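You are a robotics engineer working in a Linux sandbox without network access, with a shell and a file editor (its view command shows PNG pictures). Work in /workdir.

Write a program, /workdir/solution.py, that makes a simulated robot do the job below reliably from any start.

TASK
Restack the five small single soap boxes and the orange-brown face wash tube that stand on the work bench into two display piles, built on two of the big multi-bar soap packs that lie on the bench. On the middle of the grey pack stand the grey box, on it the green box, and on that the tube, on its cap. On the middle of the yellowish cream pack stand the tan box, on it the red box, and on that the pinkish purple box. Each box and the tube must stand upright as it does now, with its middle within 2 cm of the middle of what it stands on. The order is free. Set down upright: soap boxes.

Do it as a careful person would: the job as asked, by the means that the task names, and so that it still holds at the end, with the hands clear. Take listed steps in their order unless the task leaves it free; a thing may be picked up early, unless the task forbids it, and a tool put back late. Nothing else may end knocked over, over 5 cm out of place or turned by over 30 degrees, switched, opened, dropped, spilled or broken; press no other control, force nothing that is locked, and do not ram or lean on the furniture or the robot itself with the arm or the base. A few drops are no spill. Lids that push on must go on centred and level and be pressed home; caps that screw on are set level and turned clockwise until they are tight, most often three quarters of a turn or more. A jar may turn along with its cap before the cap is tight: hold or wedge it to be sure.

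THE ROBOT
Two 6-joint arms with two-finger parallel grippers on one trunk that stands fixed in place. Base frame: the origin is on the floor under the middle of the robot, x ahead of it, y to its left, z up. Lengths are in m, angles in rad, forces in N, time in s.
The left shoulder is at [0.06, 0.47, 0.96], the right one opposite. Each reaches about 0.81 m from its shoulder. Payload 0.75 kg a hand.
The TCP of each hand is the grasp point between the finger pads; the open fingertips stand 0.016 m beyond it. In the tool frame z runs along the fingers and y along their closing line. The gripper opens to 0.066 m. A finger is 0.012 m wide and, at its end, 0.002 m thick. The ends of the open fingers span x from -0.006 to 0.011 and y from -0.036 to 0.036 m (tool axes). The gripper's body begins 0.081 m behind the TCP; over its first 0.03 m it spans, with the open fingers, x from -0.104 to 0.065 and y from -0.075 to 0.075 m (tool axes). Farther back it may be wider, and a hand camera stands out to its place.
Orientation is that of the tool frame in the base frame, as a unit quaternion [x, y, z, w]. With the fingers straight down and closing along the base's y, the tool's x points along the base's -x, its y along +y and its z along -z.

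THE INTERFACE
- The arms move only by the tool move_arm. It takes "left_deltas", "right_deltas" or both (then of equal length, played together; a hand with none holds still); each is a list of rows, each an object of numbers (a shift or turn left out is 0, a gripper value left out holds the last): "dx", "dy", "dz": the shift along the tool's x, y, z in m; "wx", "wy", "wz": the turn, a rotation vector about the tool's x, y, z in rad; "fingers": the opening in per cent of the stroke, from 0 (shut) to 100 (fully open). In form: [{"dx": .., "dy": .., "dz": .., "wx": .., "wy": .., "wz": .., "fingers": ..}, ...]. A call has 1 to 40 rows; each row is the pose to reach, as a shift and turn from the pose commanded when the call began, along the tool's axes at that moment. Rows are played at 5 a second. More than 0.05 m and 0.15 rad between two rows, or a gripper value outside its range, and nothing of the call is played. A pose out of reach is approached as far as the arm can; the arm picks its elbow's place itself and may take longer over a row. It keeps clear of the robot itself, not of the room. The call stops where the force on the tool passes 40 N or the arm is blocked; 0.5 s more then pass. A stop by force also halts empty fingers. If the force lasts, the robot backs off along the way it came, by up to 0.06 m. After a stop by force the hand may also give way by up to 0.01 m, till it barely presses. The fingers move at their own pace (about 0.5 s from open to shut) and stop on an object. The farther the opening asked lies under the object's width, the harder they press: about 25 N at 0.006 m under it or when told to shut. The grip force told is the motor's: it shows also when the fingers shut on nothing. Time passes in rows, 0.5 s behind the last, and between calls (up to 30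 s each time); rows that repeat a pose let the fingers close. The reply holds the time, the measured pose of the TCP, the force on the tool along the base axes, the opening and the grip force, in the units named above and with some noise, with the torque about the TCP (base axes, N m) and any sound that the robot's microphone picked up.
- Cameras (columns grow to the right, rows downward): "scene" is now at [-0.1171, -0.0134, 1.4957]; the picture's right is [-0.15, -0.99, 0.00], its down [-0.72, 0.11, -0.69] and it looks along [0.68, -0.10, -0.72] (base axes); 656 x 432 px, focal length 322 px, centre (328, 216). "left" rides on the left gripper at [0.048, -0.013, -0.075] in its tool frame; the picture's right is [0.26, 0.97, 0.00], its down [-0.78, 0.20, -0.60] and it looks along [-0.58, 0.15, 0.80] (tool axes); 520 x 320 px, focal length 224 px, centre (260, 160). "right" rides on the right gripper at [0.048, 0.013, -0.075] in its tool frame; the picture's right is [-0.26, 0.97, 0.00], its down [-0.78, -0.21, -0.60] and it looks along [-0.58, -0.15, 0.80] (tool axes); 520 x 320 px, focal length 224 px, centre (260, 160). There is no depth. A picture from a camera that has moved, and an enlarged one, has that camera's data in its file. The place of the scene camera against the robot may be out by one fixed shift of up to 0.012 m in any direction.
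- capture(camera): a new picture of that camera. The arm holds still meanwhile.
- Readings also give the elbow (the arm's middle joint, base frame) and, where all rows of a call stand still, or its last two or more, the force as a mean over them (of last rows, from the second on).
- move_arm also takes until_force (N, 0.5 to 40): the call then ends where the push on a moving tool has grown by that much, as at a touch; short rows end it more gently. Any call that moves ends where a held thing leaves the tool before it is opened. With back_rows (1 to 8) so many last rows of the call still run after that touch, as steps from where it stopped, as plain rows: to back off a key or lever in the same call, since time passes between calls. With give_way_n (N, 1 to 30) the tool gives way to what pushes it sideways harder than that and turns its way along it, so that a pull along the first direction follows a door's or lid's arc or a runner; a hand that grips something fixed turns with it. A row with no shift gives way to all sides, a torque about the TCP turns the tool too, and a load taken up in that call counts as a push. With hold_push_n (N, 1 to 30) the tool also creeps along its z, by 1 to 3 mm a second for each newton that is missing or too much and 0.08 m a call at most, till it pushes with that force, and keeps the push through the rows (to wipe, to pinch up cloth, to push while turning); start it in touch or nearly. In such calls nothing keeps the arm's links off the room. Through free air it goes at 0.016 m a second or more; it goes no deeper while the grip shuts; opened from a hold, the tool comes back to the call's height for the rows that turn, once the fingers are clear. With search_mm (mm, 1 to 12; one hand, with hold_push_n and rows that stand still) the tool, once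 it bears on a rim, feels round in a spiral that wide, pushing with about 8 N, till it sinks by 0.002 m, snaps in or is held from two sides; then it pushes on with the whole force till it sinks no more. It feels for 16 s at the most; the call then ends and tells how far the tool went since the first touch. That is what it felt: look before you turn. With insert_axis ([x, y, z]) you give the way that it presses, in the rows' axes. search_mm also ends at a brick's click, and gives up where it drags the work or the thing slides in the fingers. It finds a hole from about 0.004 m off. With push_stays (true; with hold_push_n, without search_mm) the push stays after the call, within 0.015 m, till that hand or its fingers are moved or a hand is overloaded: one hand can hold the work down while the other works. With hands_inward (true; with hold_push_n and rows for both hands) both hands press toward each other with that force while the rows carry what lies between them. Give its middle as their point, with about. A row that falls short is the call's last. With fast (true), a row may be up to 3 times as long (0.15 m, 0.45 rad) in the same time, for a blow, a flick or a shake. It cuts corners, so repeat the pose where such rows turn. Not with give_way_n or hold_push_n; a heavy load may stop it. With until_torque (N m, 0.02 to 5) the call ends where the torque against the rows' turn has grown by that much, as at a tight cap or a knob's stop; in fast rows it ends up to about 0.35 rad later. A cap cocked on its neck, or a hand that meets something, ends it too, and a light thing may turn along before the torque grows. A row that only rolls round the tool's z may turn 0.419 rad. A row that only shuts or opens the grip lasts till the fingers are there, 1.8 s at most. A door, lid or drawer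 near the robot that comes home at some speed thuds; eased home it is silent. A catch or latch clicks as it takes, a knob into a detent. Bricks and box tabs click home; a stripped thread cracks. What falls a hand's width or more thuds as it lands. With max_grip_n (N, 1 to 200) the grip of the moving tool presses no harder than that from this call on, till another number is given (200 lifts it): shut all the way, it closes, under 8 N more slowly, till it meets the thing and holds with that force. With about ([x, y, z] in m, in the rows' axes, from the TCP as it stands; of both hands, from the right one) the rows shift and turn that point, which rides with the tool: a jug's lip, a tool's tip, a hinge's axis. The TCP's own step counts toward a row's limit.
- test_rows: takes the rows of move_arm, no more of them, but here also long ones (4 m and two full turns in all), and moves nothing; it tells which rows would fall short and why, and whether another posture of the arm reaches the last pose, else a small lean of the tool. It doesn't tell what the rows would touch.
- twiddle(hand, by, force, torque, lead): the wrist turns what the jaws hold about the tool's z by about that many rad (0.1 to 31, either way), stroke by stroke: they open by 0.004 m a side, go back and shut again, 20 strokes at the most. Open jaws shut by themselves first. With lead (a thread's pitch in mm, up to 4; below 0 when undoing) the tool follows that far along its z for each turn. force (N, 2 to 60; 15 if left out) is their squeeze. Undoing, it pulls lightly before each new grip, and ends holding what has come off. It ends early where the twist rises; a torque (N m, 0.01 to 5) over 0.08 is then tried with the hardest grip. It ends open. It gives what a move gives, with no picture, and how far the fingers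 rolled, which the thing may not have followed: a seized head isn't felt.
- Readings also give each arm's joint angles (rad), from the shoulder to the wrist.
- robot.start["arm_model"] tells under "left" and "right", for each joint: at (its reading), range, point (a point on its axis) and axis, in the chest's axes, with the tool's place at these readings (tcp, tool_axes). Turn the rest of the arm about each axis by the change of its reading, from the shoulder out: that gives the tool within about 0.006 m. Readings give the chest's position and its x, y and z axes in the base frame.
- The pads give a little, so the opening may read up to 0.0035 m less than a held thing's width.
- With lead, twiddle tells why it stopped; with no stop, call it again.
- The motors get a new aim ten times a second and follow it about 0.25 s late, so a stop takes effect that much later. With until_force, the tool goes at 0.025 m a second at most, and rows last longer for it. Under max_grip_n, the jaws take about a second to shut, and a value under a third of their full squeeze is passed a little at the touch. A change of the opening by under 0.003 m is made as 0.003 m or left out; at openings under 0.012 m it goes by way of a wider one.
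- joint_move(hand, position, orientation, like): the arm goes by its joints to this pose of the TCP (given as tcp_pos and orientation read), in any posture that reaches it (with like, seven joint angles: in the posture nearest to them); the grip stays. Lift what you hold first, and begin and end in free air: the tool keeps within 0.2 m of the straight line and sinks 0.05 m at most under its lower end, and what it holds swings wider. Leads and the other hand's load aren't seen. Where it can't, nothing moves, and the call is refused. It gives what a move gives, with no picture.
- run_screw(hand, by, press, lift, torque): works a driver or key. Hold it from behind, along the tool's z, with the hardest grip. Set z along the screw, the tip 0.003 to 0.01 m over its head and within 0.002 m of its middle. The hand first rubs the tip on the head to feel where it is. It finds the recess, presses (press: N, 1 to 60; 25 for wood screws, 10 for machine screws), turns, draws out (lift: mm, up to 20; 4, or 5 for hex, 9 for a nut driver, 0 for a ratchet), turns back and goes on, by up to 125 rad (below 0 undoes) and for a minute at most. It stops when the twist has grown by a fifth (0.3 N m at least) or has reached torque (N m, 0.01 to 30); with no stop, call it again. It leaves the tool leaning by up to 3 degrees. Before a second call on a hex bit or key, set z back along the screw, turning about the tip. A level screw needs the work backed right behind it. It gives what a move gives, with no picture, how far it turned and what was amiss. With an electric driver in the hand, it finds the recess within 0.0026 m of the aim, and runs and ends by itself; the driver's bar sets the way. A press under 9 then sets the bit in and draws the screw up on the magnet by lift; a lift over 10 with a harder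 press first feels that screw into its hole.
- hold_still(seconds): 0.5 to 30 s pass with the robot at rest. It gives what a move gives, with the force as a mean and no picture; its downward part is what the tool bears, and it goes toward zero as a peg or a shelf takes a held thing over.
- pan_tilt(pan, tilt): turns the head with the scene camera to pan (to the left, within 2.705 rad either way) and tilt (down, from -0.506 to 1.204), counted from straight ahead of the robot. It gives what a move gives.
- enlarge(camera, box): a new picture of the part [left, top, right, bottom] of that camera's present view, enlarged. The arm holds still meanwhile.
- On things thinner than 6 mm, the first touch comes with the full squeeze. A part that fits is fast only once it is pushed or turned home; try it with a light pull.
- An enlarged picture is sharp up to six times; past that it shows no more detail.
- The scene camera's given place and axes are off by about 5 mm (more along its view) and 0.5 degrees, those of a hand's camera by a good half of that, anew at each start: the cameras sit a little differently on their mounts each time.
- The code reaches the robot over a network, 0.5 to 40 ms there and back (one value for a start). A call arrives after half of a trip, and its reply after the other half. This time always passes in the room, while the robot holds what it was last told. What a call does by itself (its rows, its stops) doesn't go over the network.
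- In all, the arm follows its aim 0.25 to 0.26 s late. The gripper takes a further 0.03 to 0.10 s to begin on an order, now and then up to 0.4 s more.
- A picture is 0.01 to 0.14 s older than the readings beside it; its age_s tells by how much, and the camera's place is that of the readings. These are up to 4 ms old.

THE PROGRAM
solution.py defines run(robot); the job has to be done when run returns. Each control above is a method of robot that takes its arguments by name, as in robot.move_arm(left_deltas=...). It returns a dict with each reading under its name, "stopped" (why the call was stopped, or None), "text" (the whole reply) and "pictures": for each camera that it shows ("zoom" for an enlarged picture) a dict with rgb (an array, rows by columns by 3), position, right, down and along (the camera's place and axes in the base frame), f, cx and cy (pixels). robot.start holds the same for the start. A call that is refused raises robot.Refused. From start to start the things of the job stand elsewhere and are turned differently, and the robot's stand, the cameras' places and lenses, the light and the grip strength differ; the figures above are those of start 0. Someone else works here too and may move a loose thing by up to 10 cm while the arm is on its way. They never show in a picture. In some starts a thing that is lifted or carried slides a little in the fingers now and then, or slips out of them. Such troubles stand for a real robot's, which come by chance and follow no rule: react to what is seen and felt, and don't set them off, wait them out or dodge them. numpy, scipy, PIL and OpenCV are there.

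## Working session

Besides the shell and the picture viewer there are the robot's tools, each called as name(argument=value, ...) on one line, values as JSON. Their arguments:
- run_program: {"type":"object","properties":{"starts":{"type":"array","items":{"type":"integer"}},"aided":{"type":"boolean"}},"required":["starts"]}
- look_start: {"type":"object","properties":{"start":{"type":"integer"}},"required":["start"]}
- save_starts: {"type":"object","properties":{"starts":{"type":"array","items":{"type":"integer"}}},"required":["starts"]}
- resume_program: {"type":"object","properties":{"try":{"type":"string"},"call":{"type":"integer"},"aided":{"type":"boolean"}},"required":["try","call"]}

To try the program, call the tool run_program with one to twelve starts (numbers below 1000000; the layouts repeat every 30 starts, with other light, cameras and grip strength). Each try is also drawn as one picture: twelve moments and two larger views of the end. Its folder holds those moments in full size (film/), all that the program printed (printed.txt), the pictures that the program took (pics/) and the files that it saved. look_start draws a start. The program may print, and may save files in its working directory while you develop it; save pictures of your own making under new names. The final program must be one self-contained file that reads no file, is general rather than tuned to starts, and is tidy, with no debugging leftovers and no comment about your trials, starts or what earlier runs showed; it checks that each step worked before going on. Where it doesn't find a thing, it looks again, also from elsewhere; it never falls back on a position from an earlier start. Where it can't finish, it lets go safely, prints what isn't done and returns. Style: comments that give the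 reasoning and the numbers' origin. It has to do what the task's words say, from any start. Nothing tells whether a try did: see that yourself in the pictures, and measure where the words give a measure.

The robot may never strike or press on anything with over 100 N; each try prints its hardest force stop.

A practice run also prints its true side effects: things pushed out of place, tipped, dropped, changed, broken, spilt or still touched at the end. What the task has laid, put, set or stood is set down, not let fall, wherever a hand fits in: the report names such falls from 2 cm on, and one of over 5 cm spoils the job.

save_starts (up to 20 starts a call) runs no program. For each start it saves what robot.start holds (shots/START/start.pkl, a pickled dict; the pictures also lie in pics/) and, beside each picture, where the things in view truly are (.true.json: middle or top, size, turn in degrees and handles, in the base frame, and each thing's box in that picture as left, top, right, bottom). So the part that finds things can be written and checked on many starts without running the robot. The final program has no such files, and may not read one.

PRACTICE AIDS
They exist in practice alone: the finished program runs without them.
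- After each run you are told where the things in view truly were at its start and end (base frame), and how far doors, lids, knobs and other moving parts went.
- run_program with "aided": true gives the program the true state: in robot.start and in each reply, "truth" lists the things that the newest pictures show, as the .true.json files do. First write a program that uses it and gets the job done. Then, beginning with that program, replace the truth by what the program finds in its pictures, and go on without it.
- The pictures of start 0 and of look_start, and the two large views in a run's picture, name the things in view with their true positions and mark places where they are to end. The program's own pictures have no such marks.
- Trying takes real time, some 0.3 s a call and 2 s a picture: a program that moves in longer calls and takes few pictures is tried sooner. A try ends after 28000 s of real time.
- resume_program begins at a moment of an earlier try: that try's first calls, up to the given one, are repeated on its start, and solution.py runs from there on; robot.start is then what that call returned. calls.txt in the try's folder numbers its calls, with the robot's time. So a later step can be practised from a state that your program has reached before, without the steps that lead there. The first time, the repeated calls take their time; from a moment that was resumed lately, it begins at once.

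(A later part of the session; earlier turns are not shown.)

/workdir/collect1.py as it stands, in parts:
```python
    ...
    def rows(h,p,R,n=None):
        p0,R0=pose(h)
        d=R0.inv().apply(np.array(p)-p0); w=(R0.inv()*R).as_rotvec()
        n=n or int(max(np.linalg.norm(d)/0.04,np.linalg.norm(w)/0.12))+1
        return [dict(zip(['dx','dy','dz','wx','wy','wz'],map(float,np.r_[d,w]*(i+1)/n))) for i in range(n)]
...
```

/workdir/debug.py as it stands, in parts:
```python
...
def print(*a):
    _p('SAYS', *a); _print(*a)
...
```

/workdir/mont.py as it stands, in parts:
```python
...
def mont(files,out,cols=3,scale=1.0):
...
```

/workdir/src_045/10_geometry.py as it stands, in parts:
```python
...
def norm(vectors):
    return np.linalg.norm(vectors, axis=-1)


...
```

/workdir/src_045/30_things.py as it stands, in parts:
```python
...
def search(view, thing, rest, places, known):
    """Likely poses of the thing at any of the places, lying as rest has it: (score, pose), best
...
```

run_program(starts=[186,187,188,189,190,191])

```text
start 186: the program ran to its end; ended at 888 s after 926 calls; force stops 0; side effects: none; picture: runs/046_start186/film.png
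truly, at the start (base frame, m): menthol soap box middle [0.346, 0.163, 0.882], turned 90.0 degrees; dusty rose soap pack middle [0.54, 0.15, 0.879], turned 142.0 degrees; shea soap box middle [0.354, -0.096, 0.882], turned 90.0 degrees; dusty lemon soap pack middle [0.465, -0.083, 0.878], turned -35.0 degrees; aloe soap box middle [0.43, 0.189, 0.882], turned 90.0 degrees; tulsi soap box middle [0.365, -0.331, 0.882], turned 90.0 degrees; honey soap box middle [0.457, -0.426, 0.882], turned 90.0 degrees; clay face wash tube middle [0.513, 0.37, 0.935], turned -134.0 degrees; shelf care card middle [0.62, -0.32, 0.85], turned -90.0 degrees; sticky herbal soap pack middle [0.68, -0.13, 0.878], turned 90.0 degrees
truly, at the end (base frame, m): menthol soap box middle [0.542, 0.148, 0.941], turned -82.0 degrees; dusty rose soap pack middle [0.54, 0.15, 0.879], turned 142.0 degrees; shea soap box middle [0.468, -0.083, 0.938], turned 100.0 degrees; dusty lemon soap pack middle [0.465, -0.083, 0.878], turned -35.0 degrees; aloe soap box middle [0.547, 0.149, 1.005], turned 98.0 degrees; tulsi soap box middle [0.469, -0.082, 1.002], turned -87.0 degrees; honey soap box middle [0.473, -0.082, 1.066], turned 78.0 degrees; clay face wash tube middle [0.552, 0.149, 1.122], turned 96.0 degrees
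truly, parts that move: stamp's sprung foot slides from 0 (shut) to 12 (open) mm: -0 at the start, -0 to -0 on the way, -0 at the end; scan key slides from 0 (shut) to 2 (open) mm: -0 at the start, -0 to -0 on the way, -0 at the end; print key slides from 0 (shut) to 2 (open) mm: -0 at the start, -0 to -0 on the way, -0 at the end; spray bottle trigger turns from 0 (shut) to 20 (open) degrees: -0 at the start, -0 to -0 on the way, -0 at the end; kitchen scale tare button slides from 0 (shut) to 2 (open) mm: -0 at the start, -0 to -0 on the way, -0 at the end; top pedestal drawer slides from 0 (shut) to 455 (open) mm: 0 at the start, 0 to 0 on the way, 0 at the end; label printer lid turns from 0 (shut) to 105 (open) degrees: -0 at the start, -0 to -0 on the way, -0 at the end
Trouble: the right arm fell short (stopped in row 6 (right hand): the held thing left the tool; the commanded pose is now the measured one).
Trouble: the left arm fell short (stopped in row 5 (left hand): the held thing left the tool; the commanded pose is now the measured one).
Trouble: no camera shows how the tube is held.
Trouble: the left hand is held back.
Trouble: the left hand is held back.
Trouble: the left hand is held back.
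Both piles stand.

start 187: the program ran to its end; ended at 393 s after 453 calls; force stops 0; side effects: none; picture: runs/046_start187/film.png
truly, at the start (base frame, m): menthol soap box middle [0.367, 0.015, 0.882], turned 90.0 degrees; dusty rose soap pack middle [0.476, 0.051, 0.879], turned 115.0 degrees; shea soap box middle [0.321, -0.178, 0.882], turned 90.0 degrees; dusty lemon soap pack middle [0.488, -0.132, 0.878], turned 22.0 degrees; aloe soap box middle [0.392, 0.293, 0.882], turned 90.0 degrees; tulsi soap box middle [0.318, -0.373, 0.882], turned 90.0 degrees; honey soap box middle [0.436, -0.391, 0.882], turned 90.0 degrees; clay face wash tube middle [0.476, 0.358, 0.935], turned 67.0 degrees; shelf care card middle [0.62, -0.32, 0.85], turned -90.0 degrees; sticky herbal soap pack middle [0.68, -0.13, 0.878], turned 90.0 degrees
truly, at the end (base frame, m): menthol soap box middle [0.478, 0.051, 0.941], turned 62.0 degrees; dusty rose soap pack middle [0.476, 0.051, 0.879], turned 115.0 degrees; shea soap box middle [0.491, -0.13, 0.938], turned 59.0 degrees; dusty lemon soap pack middle [0.488, -0.132, 0.878], turned 22.0 degrees; aloe soap box middle [0.479, 0.05, 1.005], turned -95.0 degrees; tulsi soap box middle [0.494, -0.13, 1.002], turned 59.0 degrees; honey soap box middle [0.497, -0.131, 1.066], turned 59.0 degrees; clay face wash tube middle [0.482, 0.05, 1.122], turned -87.0 degrees; self-inking stamp middle [0.62, -0.47, 0.894], turned -90.0 degrees
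truly, parts that move: stamp's sprung foot slides from 0 (shut) to 12 (open) mm: -0 at the start, -0 to -0 on the way, -0 at the end; kitchen scale tare button slides from 0 (shut) to 2 (open) mm: -0 at the start, -0 to -0 on the way, -0 at the end; scan key slides from 0 (shut) to 2 (open) mm: -0 at the start, -0 to -0 on the way, -0 at the end; print key slides from 0 (shut) to 2 (open) mm: -0 at the start, -0 to -0 on the way, -0 at the end; top pedestal drawer slides from 0 (shut) to 455 (open) mm: 0 at the start, 0 to 0 on the way, 0 at the end; spray bottle trigger turns from 0 (shut) to 20 (open) degrees: -0 at the start, -0 to -0 on the way, -0 at the end
Both piles stand.

start 188: the program ran to its end; ended at 486 s after 510 calls; force stops 0; side effects: none; picture: runs/046_start188/film.png
truly, at the start (base frame, m): menthol soap box middle [0.454, 0.031, 0.882], turned 90.0 degrees; dusty rose soap pack middle [0.612, 0.068, 0.879], turned -159.0 degrees; shea soap box middle [0.424, -0.197, 0.882], turned 90.0 degrees; dusty lemon soap pack middle [0.606, -0.119, 0.878], turned 11.0 degrees; aloe soap box middle [0.436, 0.229, 0.882], turned 90.0 degrees; tulsi soap box middle [0.576, -0.269, 0.882], turned 90.0 degrees; honey soap box middle [0.49, -0.465, 0.882], turned 90.0 degrees; clay face wash tube middle [0.527, 0.347, 0.935], turned -26.0 degrees
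truly, at the end (base frame, m): menthol soap box middle [0.614, 0.068, 0.941], turned 126.0 degrees; dusty rose soap pack middle [0.612, 0.068, 0.879], turned -159.0 degrees; shea soap box middle [0.609, -0.119, 0.938], turned 64.0 degrees; dusty lemon soap pack middle [0.606, -0.119, 0.878], turned 11.0 degrees; aloe soap box middle [0.616, 0.067, 1.005], turned -54.0 degrees; tulsi soap box middle [0.612, -0.12, 1.002], turned 48.0 degrees; honey soap box middle [0.616, -0.12, 1.066], turned 41.0 degrees; clay face wash tube middle [0.618, 0.066, 1.122], turned -144.0 degrees
truly, parts that move: stamp's sprung foot slides from 0 (shut) to 12 (open) mm: -0 at the start, -0 to -0 on the way, -0 at the end; kitchen scale tare button slides from 0 (shut) to 2 (open) mm: -0 at the start, -0 to -0 on the way, -0 at the end; scan key slides from 0 (shut) to 2 (open) mm: -0 at the start, -0 to -0 on the way, -0 at the end; top pedestal drawer slides from 0 (shut) to 455 (open) mm: 0 at the start, 0 to 0 on the way, 0 at the end; spray bottle trigger turns from 0 (shut) to 20 (open) degrees: -0 at the start, -0 to -0 on the way, -0 at the end
Both piles stand.

start 189: the program ran to its end; ended at 409 s after 441 calls; force stops 0; side effects: none; picture: runs/046_start189/film.png
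truly, at the start (base frame, m): menthol soap box middle [0.463, 0.02, 0.882], turned 90.0 degrees; dusty rose soap pack middle [0.444, 0.153, 0.879], turned 7.0 degrees; shea soap box middle [0.394, -0.071, 0.882], turned 90.0 degrees; dusty lemon soap pack middle [0.502, -0.137, 0.878], turned 165.0 degrees; aloe soap box middle [0.342, 0.218, 0.882], turned 90.0 degrees; tulsi soap box middle [0.361, -0.282, 0.882], turned 90.0 degrees; honey soap box middle [0.507, -0.362, 0.882], turned 90.0 degrees; clay face wash tube middle [0.445, 0.452, 0.935], turned 172.0 degrees
truly, at the end (base frame, m): menthol soap box middle [0.444, 0.152, 0.941], turned 60.0 degrees; dusty rose soap pack middle [0.444, 0.153, 0.879], turned 7.0 degrees; shea soap box middle [0.506, -0.136, 0.938], turned 75.0 degrees; dusty lemon soap pack middle [0.502, -0.137, 0.878], turned 165.0 degrees; aloe soap box middle [0.445, 0.152, 1.005], turned 60.0 degrees; tulsi soap box middle [0.508, -0.135, 1.002], turned -113.0 degrees; honey soap box middle [0.511, -0.136, 1.066], turned -128.0 degrees; clay face wash tube middle [0.446, 0.151, 1.122], turned 30.0 degrees
truly, parts that move: stamp's sprung foot slides from 0 (shut) to 12 (open) mm: -0 at the start, -0 to -0 on the way, -0 at the end; label printer lid turns from 0 (shut) to 105 (open) degrees: -0 at the start, -0 to -0 on the way, -0 at the end; kitchen scale tare button slides from 0 (shut) to 2 (open) mm: -0 at the start, -0 to -0 on the way, -0 at the end; scan key slides from 0 (shut) to 2 (open) mm: -0 at the start, -0 to -0 on the way, -0 at the end; spray bottle trigger turns from 0 (shut) to 20 (open) degrees: -0 at the start, -0 to -0 on the way, -0 at the end; print key slides from 0 (shut) to 2 (open) mm: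 -0 at the start, -0 to -0 on the way, -0 at the end; top pedestal drawer slides from 0 (shut) to 455 (open) mm: 0 at the start, 0 to 0 on the way, 0 at the end
Both piles stand.

start 190: the program ran to its end; ended at 468 s after 520 calls; force stops 0; side effects: none; picture: runs/046_start190/film.png
truly, at the start (base frame, m): menthol soap box middle [0.314, 0.1, 0.882], turned 90.0 degrees; dusty rose soap pack middle [0.481, 0.139, 0.879], turned 154.0 degrees; shea soap box middle [0.312, -0.114, 0.882], turned 90.0 degrees; dusty lemon soap pack middle [0.496, -0.037, 0.878], turned 28.0 degrees; aloe soap box middle [0.312, 0.337, 0.882], turned 90.0 degrees; tulsi soap box middle [0.396, -0.122, 0.882], turned 90.0 degrees; honey soap box middle [0.538, -0.264, 0.882], turned 90.0 degrees; clay face wash tube middle [0.419, 0.312, 0.935], turned -105.0 degrees; shelf care card middle [0.62, -0.17, 0.85], turned -90.0 degrees
truly, at the end (base frame, m): menthol soap box middle [0.481, 0.139, 0.941], turned -55.0 degrees; dusty rose soap pack middle [0.481, 0.139, 0.879], turned 154.0 degrees; shea soap box middle [0.497, -0.037, 0.938], turned 65.0 degrees; dusty lemon soap pack middle [0.496, -0.037, 0.878], turned 28.0 degrees; aloe soap box middle [0.482, 0.138, 1.005], turned 125.0 degrees; tulsi soap box middle [0.498, -0.036, 1.002], turned 64.0 degrees; honey soap box middle [0.498, -0.034, 1.066], turned -116.0 degrees; clay face wash tube middle [0.485, 0.139, 1.122], turned -78.0 degrees
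truly, parts that move: stamp's sprung foot slides from 0 (shut) to 12 (open) mm: -0 at the start, -0 to -0 on the way, -0 at the end; scan key slides from 0 (shut) to 2 (open) mm: -0 at the start, -0 to -0 on the way, -0 at the end; kitchen scale tare button slides from 0 (shut) to 2 (open) mm: -0 at the start, -0 to -0 on the way, -0 at the end; print key slides from 0 (shut) to 2 (open) mm: -0 at the start, -0 to -0 on the way, -0 at the end; top pedestal drawer slides from 0 (shut) to 455 (open) mm: 0 at the start, 0 to 0 on the way, 0 at the end; label printer lid turns from 0 (shut) to 105 (open) degrees: -0 at the start, -0 to -0 on the way, -0 at the end
Both piles stand.

start 191: the program ran to its end; ended at 513 s after 601 calls; force stops 2, the hardest at 40 N; side effects: ice box tipped; aloe box tipped; clay tube tipped; picture: runs/046_start191/film.png
truly, at the start (base frame, m): menthol soap box middle [0.384, 0.005, 0.882], turned 90.0 degrees; dusty rose soap pack middle [0.523, 0.144, 0.879], turned -79.0 degrees; shea soap box middle [0.527, -0.156, 0.882], turned 90.0 degrees; dusty lemon soap pack middle [0.565, -0.017, 0.878], turned 35.0 degrees; aloe soap box middle [0.397, 0.213, 0.882], turned 90.0 degrees; tulsi soap box middle [0.445, -0.301, 0.882], turned 90.0 degrees; honey soap box middle [0.538, -0.404, 0.882], turned 90.0 degrees; clay face wash tube middle [0.545, 0.275, 0.935], turned 6.0 degrees
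truly, at the end (base frame, m): menthol soap box middle [0.551, 0.209, 0.868], turned -16.0 degrees; dusty rose soap pack middle [0.513, 0.134, 0.879], turned -93.0 degrees; shea soap box middle [0.566, -0.015, 0.938], turned 49.0 degrees; dusty lemon soap pack middle [0.565, -0.017, 0.878], turned 35.0 degrees; aloe soap box middle [0.398, 0.095, 0.868], turned 110.0 degrees; tulsi soap box middle [0.569, -0.014, 1.002], turned -131.0 degrees; honey soap box middle [0.573, -0.013, 1.066], turned 57.0 degrees; clay face wash tube middle [0.621, 0.277, 0.866], turned 35.0 degrees
truly, parts that move: stamp's sprung foot slides from 0 (shut) to 12 (open) mm: -0 at the start, -0 to -0 on the way, -0 at the end; scan key slides from 0 (shut) to 2 (open) mm: -0 at the start, -0 to -0 on the way, -0 at the end; kitchen scale tare button slides from 0 (shut) to 2 (open) mm: -0 at the start, -0 to -0 on the way, -0 at the end; top pedestal drawer slides from 0 (shut) to 455 (open) mm: 0 at the start, 0 to 0 on the way, 0 at the end; print key slides from 0 (shut) to 2 (open) mm: -0 at the start, -0 to -0 on the way, -0 at the end; label printer lid turns from 0 (shut) to 105 (open) degrees: -0 at the start, -0 to -0 on the way, -0 at the end; spray bottle trigger turns from 0 (shut) to 20 (open) degrees: -0 at the start, -0 to -0 on the way, -0 at the end
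Trouble: the left arm fell short (stopped in row 8 (left hand): the held thing left the tool; the commanded pose is now the measured one).
Trouble: no camera shows how the tube is held.
Trouble: no camera shows how the tube is held.
Trouble: the left arm fell short (stopped in row 6 (left hand): the force on the tool passed its limit at 40 N (the readings are from after the stop); the commanded pose is now the measured one).
Trouble: the left arm fell short (stopped in row 6 (left hand): the force on the tool passed its limit at 40 N (the readings are from after the stop); the commanded pose is now the measured one).
Trouble: the left arm fell short (stopped in row 4 (left hand): the held thing left the tool; the commanded pose is now the measured one).
Trouble: the grey box is no longer where it was.
Not done: the grey box is not seen to stand on the grey pack.
Not done: the green box is not seen to stand on the grey box.
Not done: the tube is not seen to stand on the green box.
```

View /workdir/runs/046_start191/film.png

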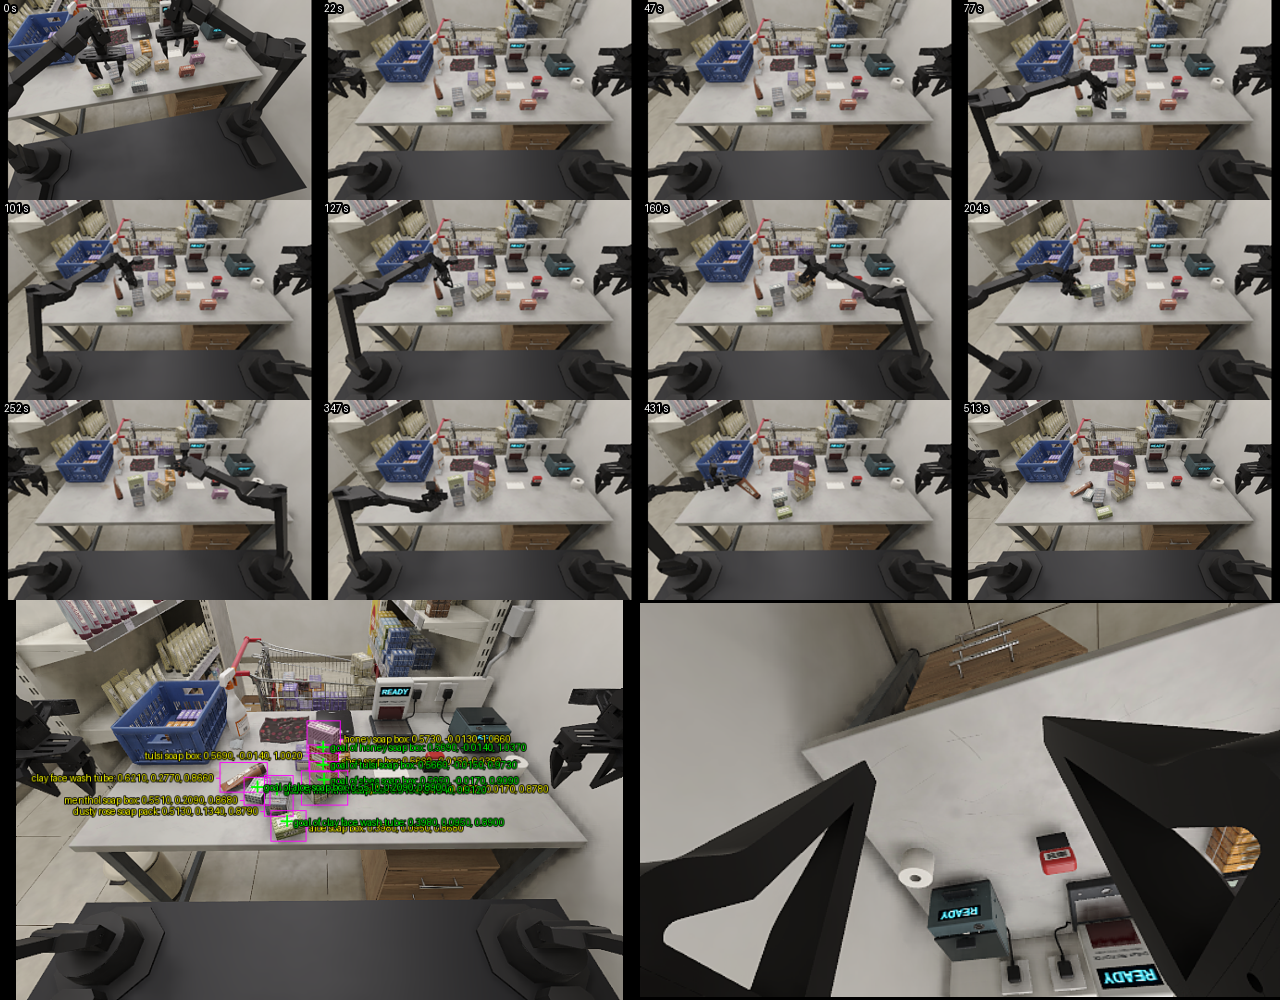

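```bash
cd /workdir; ls runs/046_start191 runs/046_start191/film; ls runs/046_start191/pics | wc -l; ls runs/046_start191/pics | tail -12; sed -n '400,601p' runs/046_start191/calls.txt | cut -c1-150 | awk '{print}' | head -210
```

```text
runs/046_start191:
calls.txt
film
film.png
pics
printed.txt
solution.py

runs/046_start191/film:
00_0s.png
01_22s.png
02_47s.png
03_77s.png
04_101s.png
05_127s.png
06_160s.png
07_204s.png
08_252s.png
09_347s.png
10_431s.png
11_513s.png
910
637_zoom.json
637_zoom.png
638_zoom.json
638_zoom.png
639_zoom.json
639_zoom.png
640_zoom.json
640_zoom.png
641_zoom.json
641_zoom.png
642_zoom.json
642_zoom.png
400 335.6 s enlarge
401 335.8 s enlarge
402 336.0 s enlarge
403 336.2 s enlarge
404 336.4 s enlarge
405 336.6 s capture
406 340.8 s move_arm
407 340.8 s enlarge
408 341.0 s enlarge
409 341.2 s enlarge
410 341.4 s enlarge
411 341.5 s capture
412 343.0 s move_arm
413 343.0 s capture
414 344.7 s move_arm
415 344.7 s capture
416 346.6 s move_arm
417 346.6 s enlarge
418 350.4 s move_arm
419 350.4 s enlarge
420 354.8 s move_arm
421 355.5 s joint_move
422 355.5 s enlarge
423 357.1 s enlarge
424 357.3 s enlarge
425 357.5 s enlarge
426 357.7 s enlarge
427 357.9 s enlarge
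428 358.1 s enlarge
429 358.3 s enlarge
430 358.4 s enlarge
431 358.4 s enlarge
432 358.5 s enlarge
433 361.5 s move_arm
434 361.5 s enlarge
435 368.7 s move_arm
436 368.7 s enlarge
437 370.2 s enlarge
438 371.5 s enlarge
439 371.7 s enlarge
440 371.9 s enlarge
441 372.2 s enlarge
442 372.4 s enlarge
443 372.5 s enlarge
444 372.9 s enlarge
445 373.2 s enlarge
446 373.2 s enlarge
447 373.2 s enlarge
448 374.8 s enlarge
449 375.1 s enlarge
450 375.5 s enlarge
451 375.5 s enlarge
452 375.6 s enlarge
453 375.6 s enlarge
454 376.4 s enlarge
455 376.8 s enlarge
456 377.7 s enlarge
457 378.2 s enlarge
458 379.2 s enlarge
459 379.6 s enlarge
460 380.3 s enlarge
461 380.7 s enlarge
462 381.3 s enlarge
463 382.4 s enlarge
464 382.8 s enlarge
465 383.9 s enlarge
466 384.4 s enlarge
467 385.5 s enlarge
468 386.0 s enlarge
469 386.7 s enlarge
470 387.2 s enlarge
471 387.9 s enlarge
472 388.4 s enlarge
473 389.5 s enlarge
474 389.8 s enlarge
475 390.7 s enlarge
476 391.2 s enlarge
477 392.1 s enlarge
478 392.6 s enlarge
479 393.1 s enlarge
480 394.2 s enlarge
481 394.6 s enlarge
482 394.6 s enlarge
483 394.6 s enlarge
484 394.7 s enlarge
485 394.7 s enlarge
486 395.8 s enlarge
487 396.2 s enlarge
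488 397.1 s enlarge
489 397.5 s enlarge
490 398.3 s enlarge
491 398.7 s enlarge
492 399.6 s enlarge
493 400.0 s enlarge
494 400.9 s enlarge
495 401.4 s enlarge
496 402.8 s enlarge
497 403.2 s enlarge
498 404.7 s enlarge
499 405.1 s enlarge
500 405.7 s enlarge
501 406.5 s enlarge
502 406.9 s enlarge
503 407.8 s enlarge
504 408.2 s enlarge
505 409.0 s enlarge
506 409.3 s enlarge
507 410.6 s enlarge
508 410.9 s enlarge
509 412.0 s enlarge
510 412.8 s enlarge
511 413.1 s enlarge
512 413.9 s enlarge
513 414.6 s enlarge
514 414.9 s enlarge
515 415.8 s enlarge
516 416.2 s enlarge
517 416.8 s enlarge
518 419.9 s move_arm
519 419.9 s enlarge
520 424.9 s move_arm
521 424.9 s enlarge
522 426.4 s enlarge
523 428.0 s enlarge
524 428.2 s enlarge
525 428.4 s enlarge
526 428.8 s enlarge
527 429.0 s enlarge
528 429.2 s enlarge
529 429.4 s enlarge
530 429.4 s enlarge
531 429.4 s enlarge
532 431.1 s enlarge
533 431.4 s enlarge
534 433.3 s move_arm
535 434.1 s joint_move
536 434.1 s enlarge
537 435.4 s enlarge
538 435.6 s enlarge
539 435.9 s enlarge
540 436.4 s enlarge
541 436.6 s enlarge
542 436.8 s enlarge
543 437.0 s enlarge
544 437.1 s enlarge
545 437.1 s enlarge
546 438.6 s enlarge
547 438.9 s enlarge
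548 440.8 s move_arm
549 441.5 s joint_move
550 442.4 s move_arm
551 443.4 s move_arm
552 444.5 s move_arm
553 445.6 s move_arm
554 447.7 s move_arm
555 449.6 s move_arm
556 451.6 s move_arm
557 453.3 s move_arm
558 455.0 s move_arm
559 456.5 s move_arm
560 458.1 s move_arm
561 458.8 s joint_move
562 460.5 s move_arm
563 465.7 s move_arm
564 466.4 s joint_move
565 466.4 s enlarge
566 466.6 s enlarge
567 466.9 s enlarge
568 467.2 s enlarge
569 467.4 s enlarge
570 467.7 s enlarge
571 467.9 s enlarge
572 467.9 s enlarge
573 467.9 s enlarge
574 469.2 s enlarge
575 469.5 s enlarge
576 470.9 s enlarge
577 471.2 s enlarge
578 473.1 s enlarge
579 477.4 s move_arm
580 477.4 s capture
581 482.9 s move_arm
582 483.6 s joint_move
583 496.9 s move_arm
584 496.9 s enlarge
585 497.0 s enlarge
586 497.3 s enlarge
587 497.6 s enlarge
588 497.8 s enlarge
589 498.0 s enlarge
590 498.2 s enlarge
591 498.5 s capture
592 505.5 s move_arm
593 505.5 s enlarge
594 505.7 s enlarge
595 505.9 s enlarge
596 506.2 s enlarge
597 506.4 s enlarge
598 506.6 s enlarge
599 506.7 s enlarge
600 512.5 s move_arm
601 513.2 s joint_move
```

```bash
cd /workdir && ls runs/046_start191/pics/*.png | wc -l; cat runs/046_start191/pics/637_zoom.json; echo; ls runs/046_start191/pics/*.png | xargs -n1 basename | tr '\n' ' ' | cut -c1-200; echo; grep -n "" runs/046_start191/calls.txt | head -5; cat mont.py; python - <<'E'
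import glob,os
fs=sorted(os.path.basename(f) for f in glob.glob('/workdir/runs/046_start191/pics/*.png'))
calls=[l.split() for l in open('/workdir/runs/046_start191/calls.txt') if l[0].isdigit()]
pc=[c for c in calls if c[3] in('enlarge','capture')]
print(len(fs),len(pc))
E
```

```text
455
{"position": [-0.1155, 0.0001, 1.4968], "right": [0.0012, -1.0, 0.0], "down": [-0.7171, -0.0008, -0.697], "along": [0.697, 0.0008, -0.7171], "f": 1710.7, "cx": 310.1, "cy": 627.5, "age_s": 0.036}
000_left.png 000_right.png 000_scene.png 008_scene.png 009_zoom.png 010_zoom.png 011_zoom.png 012_zoom.png 013_zoom.png 014_zoom.png 015_zoom.png 016_zoom.png 017_zoom.png 019_zoom.png 020_zoom.png 02

1:1 0.8 s joint_move
2:2 4.1 s move_arm
3:3 4.8 s joint_move
4:4 7.8 s move_arm
5:5 8.9 s pan_tilt
import sys
from PIL import Image
def mont(files,out,cols=3,scale=1.0):
    ims=[Image.open(f).convert('RGB') if isinstance(f,str) else Image.fromarray(f) for f in files]
    w=int(max(i.width for i in ims)*scale);h=int(max(i.height for i in ims)*scale)
    rows=(len(ims)+cols-1)//cols
    M=Image.new('RGB',(w*cols,h*rows))
    for k,i in enumerate(ims):
        if scale!=1: i=i.resize((int(i.width*scale),int(i.height*scale)),Image.LANCZOS)
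        M.paste(i,(w*(k%cols),h*(k//cols)))
    M.save(out)
if __name__=='__main__':
    mont(sys.argv[4:],sys.argv[1],int(sys.argv[2]),float(sys.argv[3]))
455 452
```

```bash
cd /workdir && cat > fp.py <<'E'
# fp.py RUN calls... : montage of a final run's pictures by call number
import glob,os,sys,json
import numpy as np
from PIL import Image,ImageDraw
from mont import mont
def table(run):
    fs=sorted((f for f in glob.glob(f'/workdir/runs/{run}/pics/*.png') if not os.path.basename(f).startswith('000')),key=lambda f:int(os.path.basename(f).split('_')[0]))
    calls=[l.split() for l in open(f'/workdir/runs/{run}/calls.txt') if l[0].isdigit()]
    pc=[c for c in calls if c[3] in('enlarge','capture')]
    return {int(c[0]):(f,c[1]) for c,f in zip(pc,fs)}
def sheet(run,ns,out='pics/a.png',cols=3,scale=.65):
    T=table(run);ims=[]
    for n in ns:
        im=Image.open(T[n][0]).convert('RGB');im=Image.fromarray((255*(np.array(im)/255.)**.8).astype(np.uint8));ImageDraw.Draw(im).text((4,4),'%d %ss'%(n,T[n][1]),fill=(255,255,0),font_size=22);ims.append(np.array(im))
    mont(ims,out,cols,scale)
if __name__=='__main__': sheet(sys.argv[1],[int(a) for a in sys.argv[2:]])
E
python fp.py 046_start191 415 417 419 422 431 434 436 437 446
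```

```text
(no output)
```

View /workdir/pics/a.png

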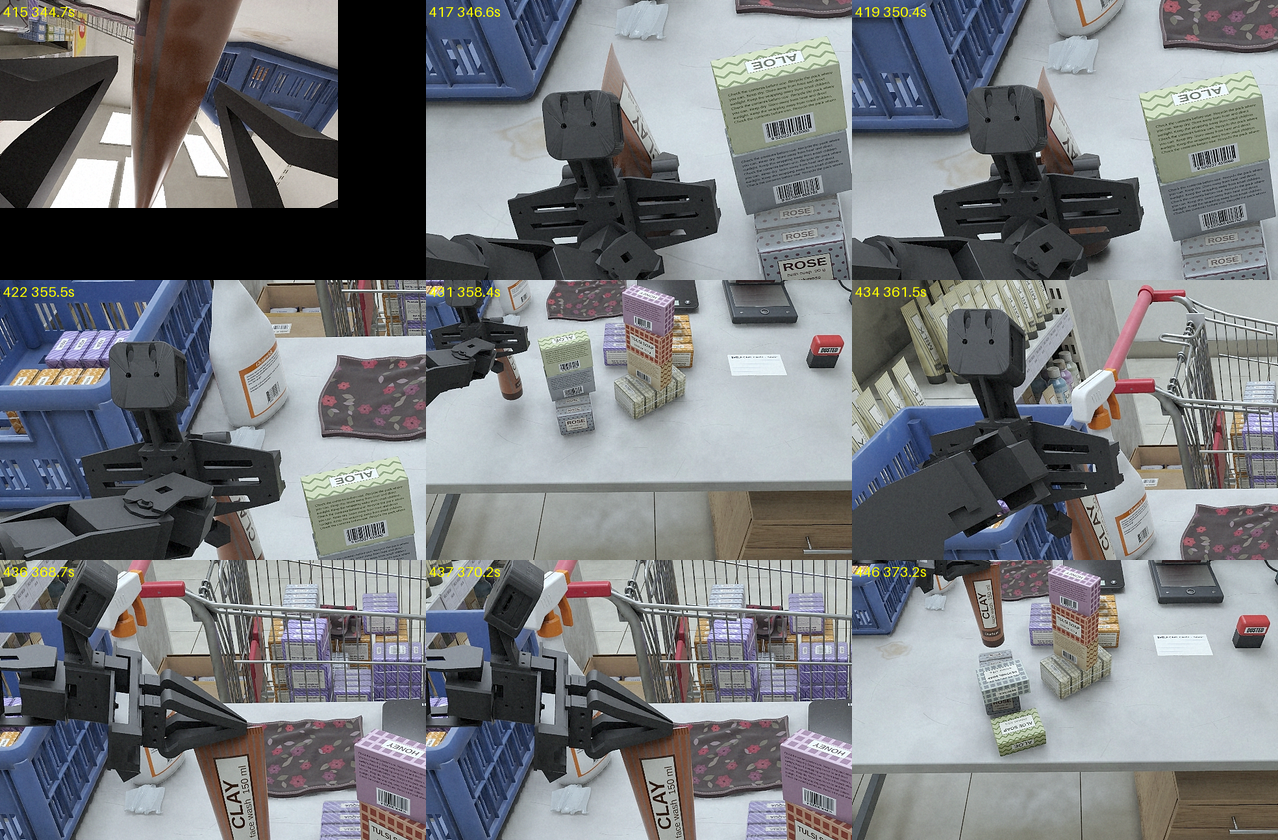

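```bash
cd /workdir && cat > t63.py <<'E'
# tube: opening against where the fingers truly are along it
import glob,pickle,re,numpy as np
from scipy.spatial.transform import Rotation
for d in sorted(glob.glob('runs/*/trace.txt')):
    on=False;rows=[]
    for l in open(d):
        if ' PICK ' in l:
            if rows and (np.ptp([r[1] for r in rows])>1.5 or max(r[0] for r in rows)>4): print(d[5:-10],head,' '.join('%.0f/w%.1f%s'%r for r in rows))
            on=' tube ' in l;rows=[];head=re.sub(r'\s+',' ',l[l.index('lean'):].strip())
        m=re.search(r'  load \[(\S+) (\S+) (\S+)\|.* b(\S+) a(\S+) w(\S+)',l)
        if on and m: rows.append((np.linalg.norm([float(m[i]) for i in(1,2,3)]),float(m[6]),'?' if float(m[5])<10 or float(m[4])<.47 else ''))
    if rows and (np.ptp([r[1] for r in rows])>1.5 or max(r[0] for r in rows)>4): print(d[5:-10],head,' '.join('%.0f/w%.1f%s'%r for r in rows))
E
python t63.py | cut -c1-200 | tail -70
```

```text
011_start17 lean 82 head -90 [ 0. 0. -15.] 0.066 2/w34.9 23/w28.6 17/w26.6 1/w26.6 1/w26.6 1/w26.6 2/w26.6 0/w26.6 0/w26.6 0/w26.6
011_start3 lean 68 head -15 [0. 0. 5.] 0.066 1/w32.3 1/w32.3 5/w30.4 0/w30.4 0/w30.4 0/w30.4
012_start11 lean 75 head 6 [0. 0. 5.] 0.066 0/w32.3? 0/w32.3? 8/w29.7 1/w29.7 1/w29.7 0/w29.5
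012_start17 lean 75 head -59 [0. 0. 5.] 0.066 1/w32.3 35/w23.2 22/w14.8 0/w14.8 1/w14.8 0/w14.8
012_start17 lean 75 head -59 [0. 0. 5.] 0.066 2/w32.3 0/w32.3 6/w30.1 0/w30.1 0/w30.1
012_start17 lean 75 head -60 [0. 0. 5.] 0.066 1/w32.2 33/w24.6
013_start31 lean 15 head 15 [ 0. 6. -12.] 0.066 2/w50.6 1/w50.6 11/w49.1 3/w49.1 17/w49.1 10/w49.1 1/w49.1 17/w49.1 19/w49.1 3/w49.1 1/w49.1 15/w49.1 20/w49.1 19/w49.1 5/w49.1 2/w49.0 1/w49.0 1/w49.0
013_start31 lean 15 head -61 [ 0. 6. -12.] 0.066 3/w49.7 1/w49.7 13/w49.7 8/w49.7 16/w49.7 4/w49.7 5/w49.7 0/w49.7 16/w49.7 1/w49.7
013_start39 lean 15 head 127 [ 0. -6. -12.] 0.066 2/w50.0 1/w50.0 4/w50.0 13/w50.0 13/w50.0 1/w50.0 13/w50.0 0/w50.0
014_start35 lean 68 head 75 [0. 0. 5.] 0.066 0/w32.0? 0/w32.0? 4/w31.7 1/w31.7
014_start39 lean 13 head 128 [ 0. -6. -12.] 0.066 3/w50.3 1/w50.3 2/w50.3 20/w50.3 28/w50.3 12/w50.3 20/w50.3 29/w50.3 12/w50.3 23/w50.3 35/w50.3 0/w50.3 14/w50.3 20/w50.3 32/w50.3 2/w50.3 13/w50.3 1/
016_start36 lean 68 head 47 [0. 0. 5.] 0.066 0/w31.8? 0/w29.0? 18/w29.0
016_start36 lean 13 head -137 [ 0. -6. -12.] 0.066 0/w50.8? 0/w50.8 8/w50.8 3/w50.8 1/w50.8 0/w50.8
016_start42 lean 13 head 107 [ 0. -6. -12.] 0.066 3/w50.9 1/w50.9 4/w50.6 2/w50.6 1/w50.6 1/w50.6
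016_start44 lean 13 head -85 [ 0. -6. -12.] 0.066 3/w50.8 1/w50.8 5/w50.8 1/w50.8 1/w50.8 1/w50.8
018_start47 lean 83 head -91 [ 0. 0. -15.] 0.066 1/w34.6 0/w34.6 11/w31.7 2/w31.7 0/w31.7 1/w31.7
019_start78 lean 68 head -34 [0. 0. 5.] 0.066 1/w32.3 18/w28.5 1/w28.5 1/w33.0 1/w33.0 2/w31.5 1/w31.5 0/w31.5 0/w31.5
021_start89 lean 75 head 65 [ 0. 0. -15.] 0.066 0/w34.2? 0/w34.2? 6/w33.8 0/w33.8 1/w33.8 0/w33.8
021_start94 lean 60 head 90 [ 0. 0. -12.] 0.066 0/w50.6? 0/w49.9? 7/w48.1 1/w48.1 0/w48.1 0/w48.1
022_start95 lean 17 head -111 [ 0. -6. -12.] 0.066 4/w52.5 0/w52.5 2/w52.5 5/w52.5 1/w52.5 1/w52.5 1/w52.5
022_start96 lean 68 head 47 [0. 0. 5.] 0.066 0/w33.4? 0/w33.4? 4/w33.3
022_start96 lean 23 head 143 [ 0. 6. -12.] 0.066 4/w52.3 0/w52.3 2/w52.3 0/w52.3 0/w52.3 0/w52.3
022_start97 lean 60 head -113 [ 0. 0. 25.] 0.06 2/w30.2 0/w30.2 5/w27.9
022_start97 lean 19 head -129 [ 0. -6. -12.] 0.066 11/w51.9
022_start97 lean 19 head -114 [ 0. -6. -12.] 0.066 0/w52.4? 0/w52.4? 8/w52.4 3/w52.4 0/w52.4 1/w52.4
023_start100 lean 13 head 29 [ 0. 6. -12.] 0.066 5/w49.9 3/w49.9 1/w49.9 1/w49.9 4/w49.9 5/w49.9
023_start93 lean 68 head -15 [0. 0. 5.] 0.066 0/w33.5 0/w33.5 4/w31.5 0/w31.5
023_start97 lean 13 head 85 [ 0. 6. -12.] 0.066 3/w49.8 0/w49.8 5/w48.9 1/w48.9 0/w48.9 0/w48.9
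024_start84 lean 75 head 34 [ 0. 0. -15.] 0.066 0/w34.8? 0/w34.8? 6/w33.1
024_start93 lean 13 head -156 [ 0. 6. -12.] 0.066 1/w49.1 2/w49.1 6/w49.1 1/w49.1 0/w49.1 0/w49.1
025_start112 lean 60 head -91 [ 0. 0. -12.] 0.066 1/w51.1 5/w50.4 1/w50.4 1/w50.4 1/w50.4 1/w50.4
025_start125 lean 75 head 74 [ 0. 0. -15.] 0.066 0/w35.1? 0/w35.1? 5/w34.8 1/w34.8 0/w34.8 0/w34.8
026_start128 lean 83 head 64 [ 0. 0. -12.] 0.066 1/w49.8 0/w49.8 4/w49.8 1/w49.8 0/w49.8 0/w49.8
033_start171 lean 60 head -96 [ 0. 0. -12.] 0.066 1/w50.0 32/w53.6 1/w53.6 1/w53.6 1/w50.0 0/w50.0 1/w50.0 1/w50.0 0/w50.0 0/w50.0
033_start175 lean 68 head -99 [0. 0. 5.] 0.066 1/w32.2 38/w22.3 0/w22.3 1/w22.3 1/w32.6 0/w32.6 0/w32.6 1/w32.6 0/w32.6 0/w32.6
034_start178 lean 75 head -77 [0. 0. 5.] 0.066 1/w31.9 25/w25.9 1/w25.9 0/w25.9 0/w30.8 0/w30.8 2/w30.8 1/w30.8 0/w30.8 0/w30.8
034_start179 lean 75 head 65 [ 0. 0. -15.] 0.066 0/w34.9? 0/w32.8? 13/w32.6 1/w32.6 0/w32.6 0/w32.6
036_start3 lean 68 head -15 [0. 0. 5.] 0.066 1/w31.9 1/w31.9 4/w30.4 1/w30.4 0/w30.4 0/w30.4
037_start176 lean 68 head -23 [0. 0. 5.] 0.066 1/w31.2 1/w31.2 6/w30.0 1/w30.0 0/w30.0 0/w30.0
039_start14 lean 75 head -59 [0. 0. 5.] 0.066 1/w31.5 19/w28.6 0/w28.6 1/w31.7 0/w31.7 3/w31.2 1/w31.2 0/w31.2 0/w31.2
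040_start176 lean 75 head -23 [0. 0. 5.] 0.066 0/w30.8 0/w30.8 9/w28.9 4/w28.5 0/w28.5 0/w28.5
041_start1 lean 68 head 10 [ 0. 0. 25.] 0.06 0/w29.3? 0/w29.3? 4/w29.3 3/w29.3
041_start13 lean 60 head 57 [ 0. 0. 25.] 0.06 0/w30.7? 0/w30.7? 5/w30.7 1/w30.7
041_start13 lean 12 head -133 [ 0. -6. -12.] 0.066 9/w50.5 2/w50.5 9/w50.5 2/w50.5 0/w50.5 0/w50.5
041_start19 lean 75 head -121 [0. 0. 5.] 0.066 0/w31.0 0/w31.0 4/w29.5
041_start25 lean 68 head 81 [0. 0. 5.] 0.066 0/w31.9? 0/w31.9? 5/w29.5
041_start25 lean 18 head -53 [ 0. 6. -12.] 0.066 1/w52.4 1/w52.4 8/w51.4 2/w51.4 0/w51.4 0/w51.4
041_start6 lean 60 head 48 [ 0. 0. 25.] 0.06 0/w29.6? 0/w21.7? 0/w19.4? 36/w16.7
042_start1 lean 68 head 10 [ 0. 0. 25.] 0.06 0/w28.9? 0/w28.9? 5/w28.9
042_start12 lean 13 head -152 [ 0. -6. -12.] 0.066 0/w51.0? 5/w51.0 0/w51.0? 0/w51.0
042_start12 lean 12 head -151 [ 0. -6. -12.] 0.066 0/w51.0? 15/w51.0 55/w51.0
042_start12 lean 12 head -153 [ 0. -6. -12.] 0.066 2/w51.2 1/w51.2 5/w51.2 1/w51.2 0/w51.2 0/w51.2
042_start19 lean 11 head -138 [ 0. -6. -12.] 0.066 3/w50.8 1/w50.8 6/w50.8 3/w50.8 0/w50.8 0/w50.8
042_start21 lean 22 head -5 [ 0. 6. -12.] 0.066 0/w52.7? 0/w52.7? 7/w52.7 6/w52.7 0/w52.7 1/w52.7
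042_start21 lean 15 head -56 [ 0. 6. -12.] 0.066 1/w50.4 1/w50.4 3/w50.4 5/w50.4 1/w50.4 0/w50.4
043_start13 lean 60 head 57 [ 0. 0. 25.] 0.06 0/w29.8? 0/w29.8? 6/w29.5
043_start28 lean 12 head -117 [ 0. -6. -12.] 0.066 6/w51.0 0/w51.0 2/w51.0 1/w51.0 1/w51.0 1/w51.0
043_start58 lean 13 head 59 [ 0. -6. -12.] 0.066 4/w50.3 2/w50.3 3/w50.3 1/w50.3 0/w50.3 2/w50.3
044_start65 lean 75 head 75 [ 0. 0. -15.] 0.066 0/w34.8? 0/w31.2? 23/w31.2 3/w31.2 0/w31.2 0/w31.2
044_start66 lean 75 head 47 [ 0. 0. -15.] 0.066 0/w35.2? 0/w35.2? 6/w35.2 3/w35.0 0/w35.0 0/w35.0
```

View /workdir/runs/046_start186/film.png

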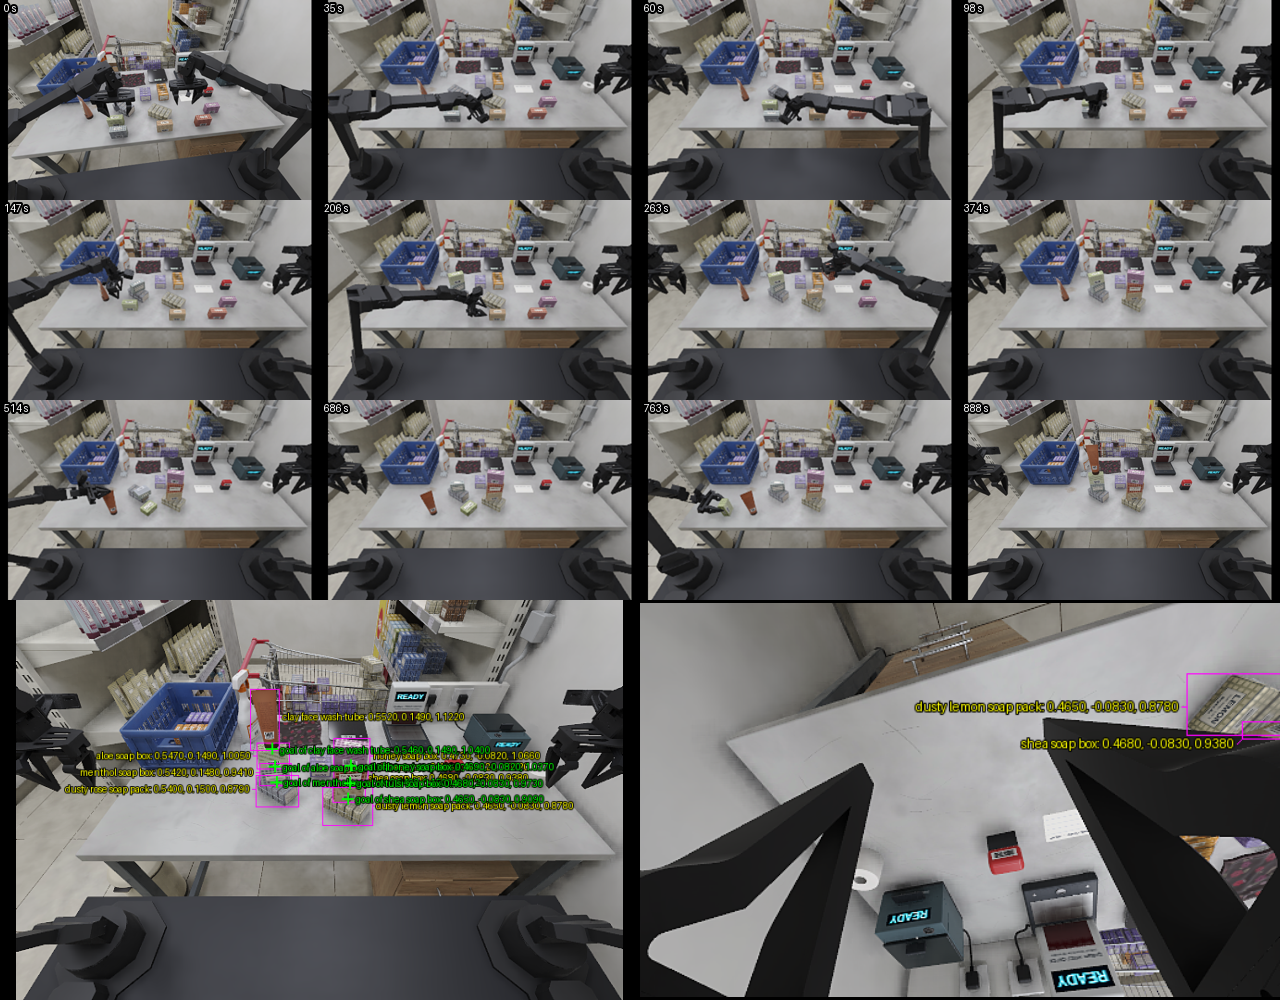

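```bash
cd /workdir && awk '$2>395 && $2<620 && $4!="enlarge"{printf "%s:%s:%s ", $1,$2,substr($4,1,4)}' runs/046_start186/calls.txt; grep -n "EMPTY" src_027/*.py | head
```

```text
454:398.4:move 455:399.1:join 467:407.2:move 469:412.2:move 507:438.4:move 509:443.3:move 511:446.6:move 513:449.1:move 515:451.4:move 516:452.3:move 517:453.2:move 518:454.1:move 519:455.1:move 521:456.8:move 522:457.9:move 523:459.0:move 524:460.1:move 525:461.3:move 562:488.3:move 564:489.9:move 565:490.8:move 566:491.9:move 567:492.8:move 568:493.7:move 570:495.2:move 571:496.1:move 572:497.0:move 573:497.9:move 574:498.9:move 586:502.6:move 588:504.2:move 589:505.1:move 591:506.7:move 592:507.8:move 593:508.9:move 594:510.1:move 595:511.2:move 596:512.1:move 597:513.0:move 598:514.1:move 599:515.3:move 600:517.2:move 601:522.0:move 602:522.7:join 617:538.5:move 626:540.0:capt 627:545.6:move 631:546.3:capt 632:548.0:move 633:549.0:move 634:549.0:capt 635:551.5:move 636:552.9:move 637:554.0:move 638:556.3:move 639:557.6:move 640:558.5:move 641:559.5:move 642:560.6:move 643:560.6:capt 645:566.0:move 646:566.1:capt 648:579.5:move 649:583.8:move 650:583.8:capt 652:590.0:move 653:590.0:capt 657:595.0:move 658:595.0:capt 661:599.5:move 662:599.5:capt 665:603.6:move 666:604.5:move 667:605.6:move 668:606.7:move 669:607.7:move 670:609.6:move 671:618.2:move 672:618.9:join src_027/60_handling.py:3:EMPTY = 0.003       # fingers that shut further hold nothing, not even the tube by its crimp
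src_027/60_handling.py:127:        if arm.width < EMPTY:
src_027/60_handling.py:262:            if arm.width >= EMPTY:
src_027/70_job.py:248:                if hand.load is not None and hand.arm.width >= EMPTY:
```

```bash
cd /workdir && python - <<'E'
from fp import *
T=table('046_start186');print([n for n in T if 440<n<475])
sheet('046_start186',[451,453,456,465,468,470,480,510,514])
E
```

```text
[441, 442, 444, 445, 447, 449, 451, 453, 456, 457, 458, 459, 460, 461, 462, 463, 464, 465, 466, 468, 470, 471, 472, 473, 474]
```

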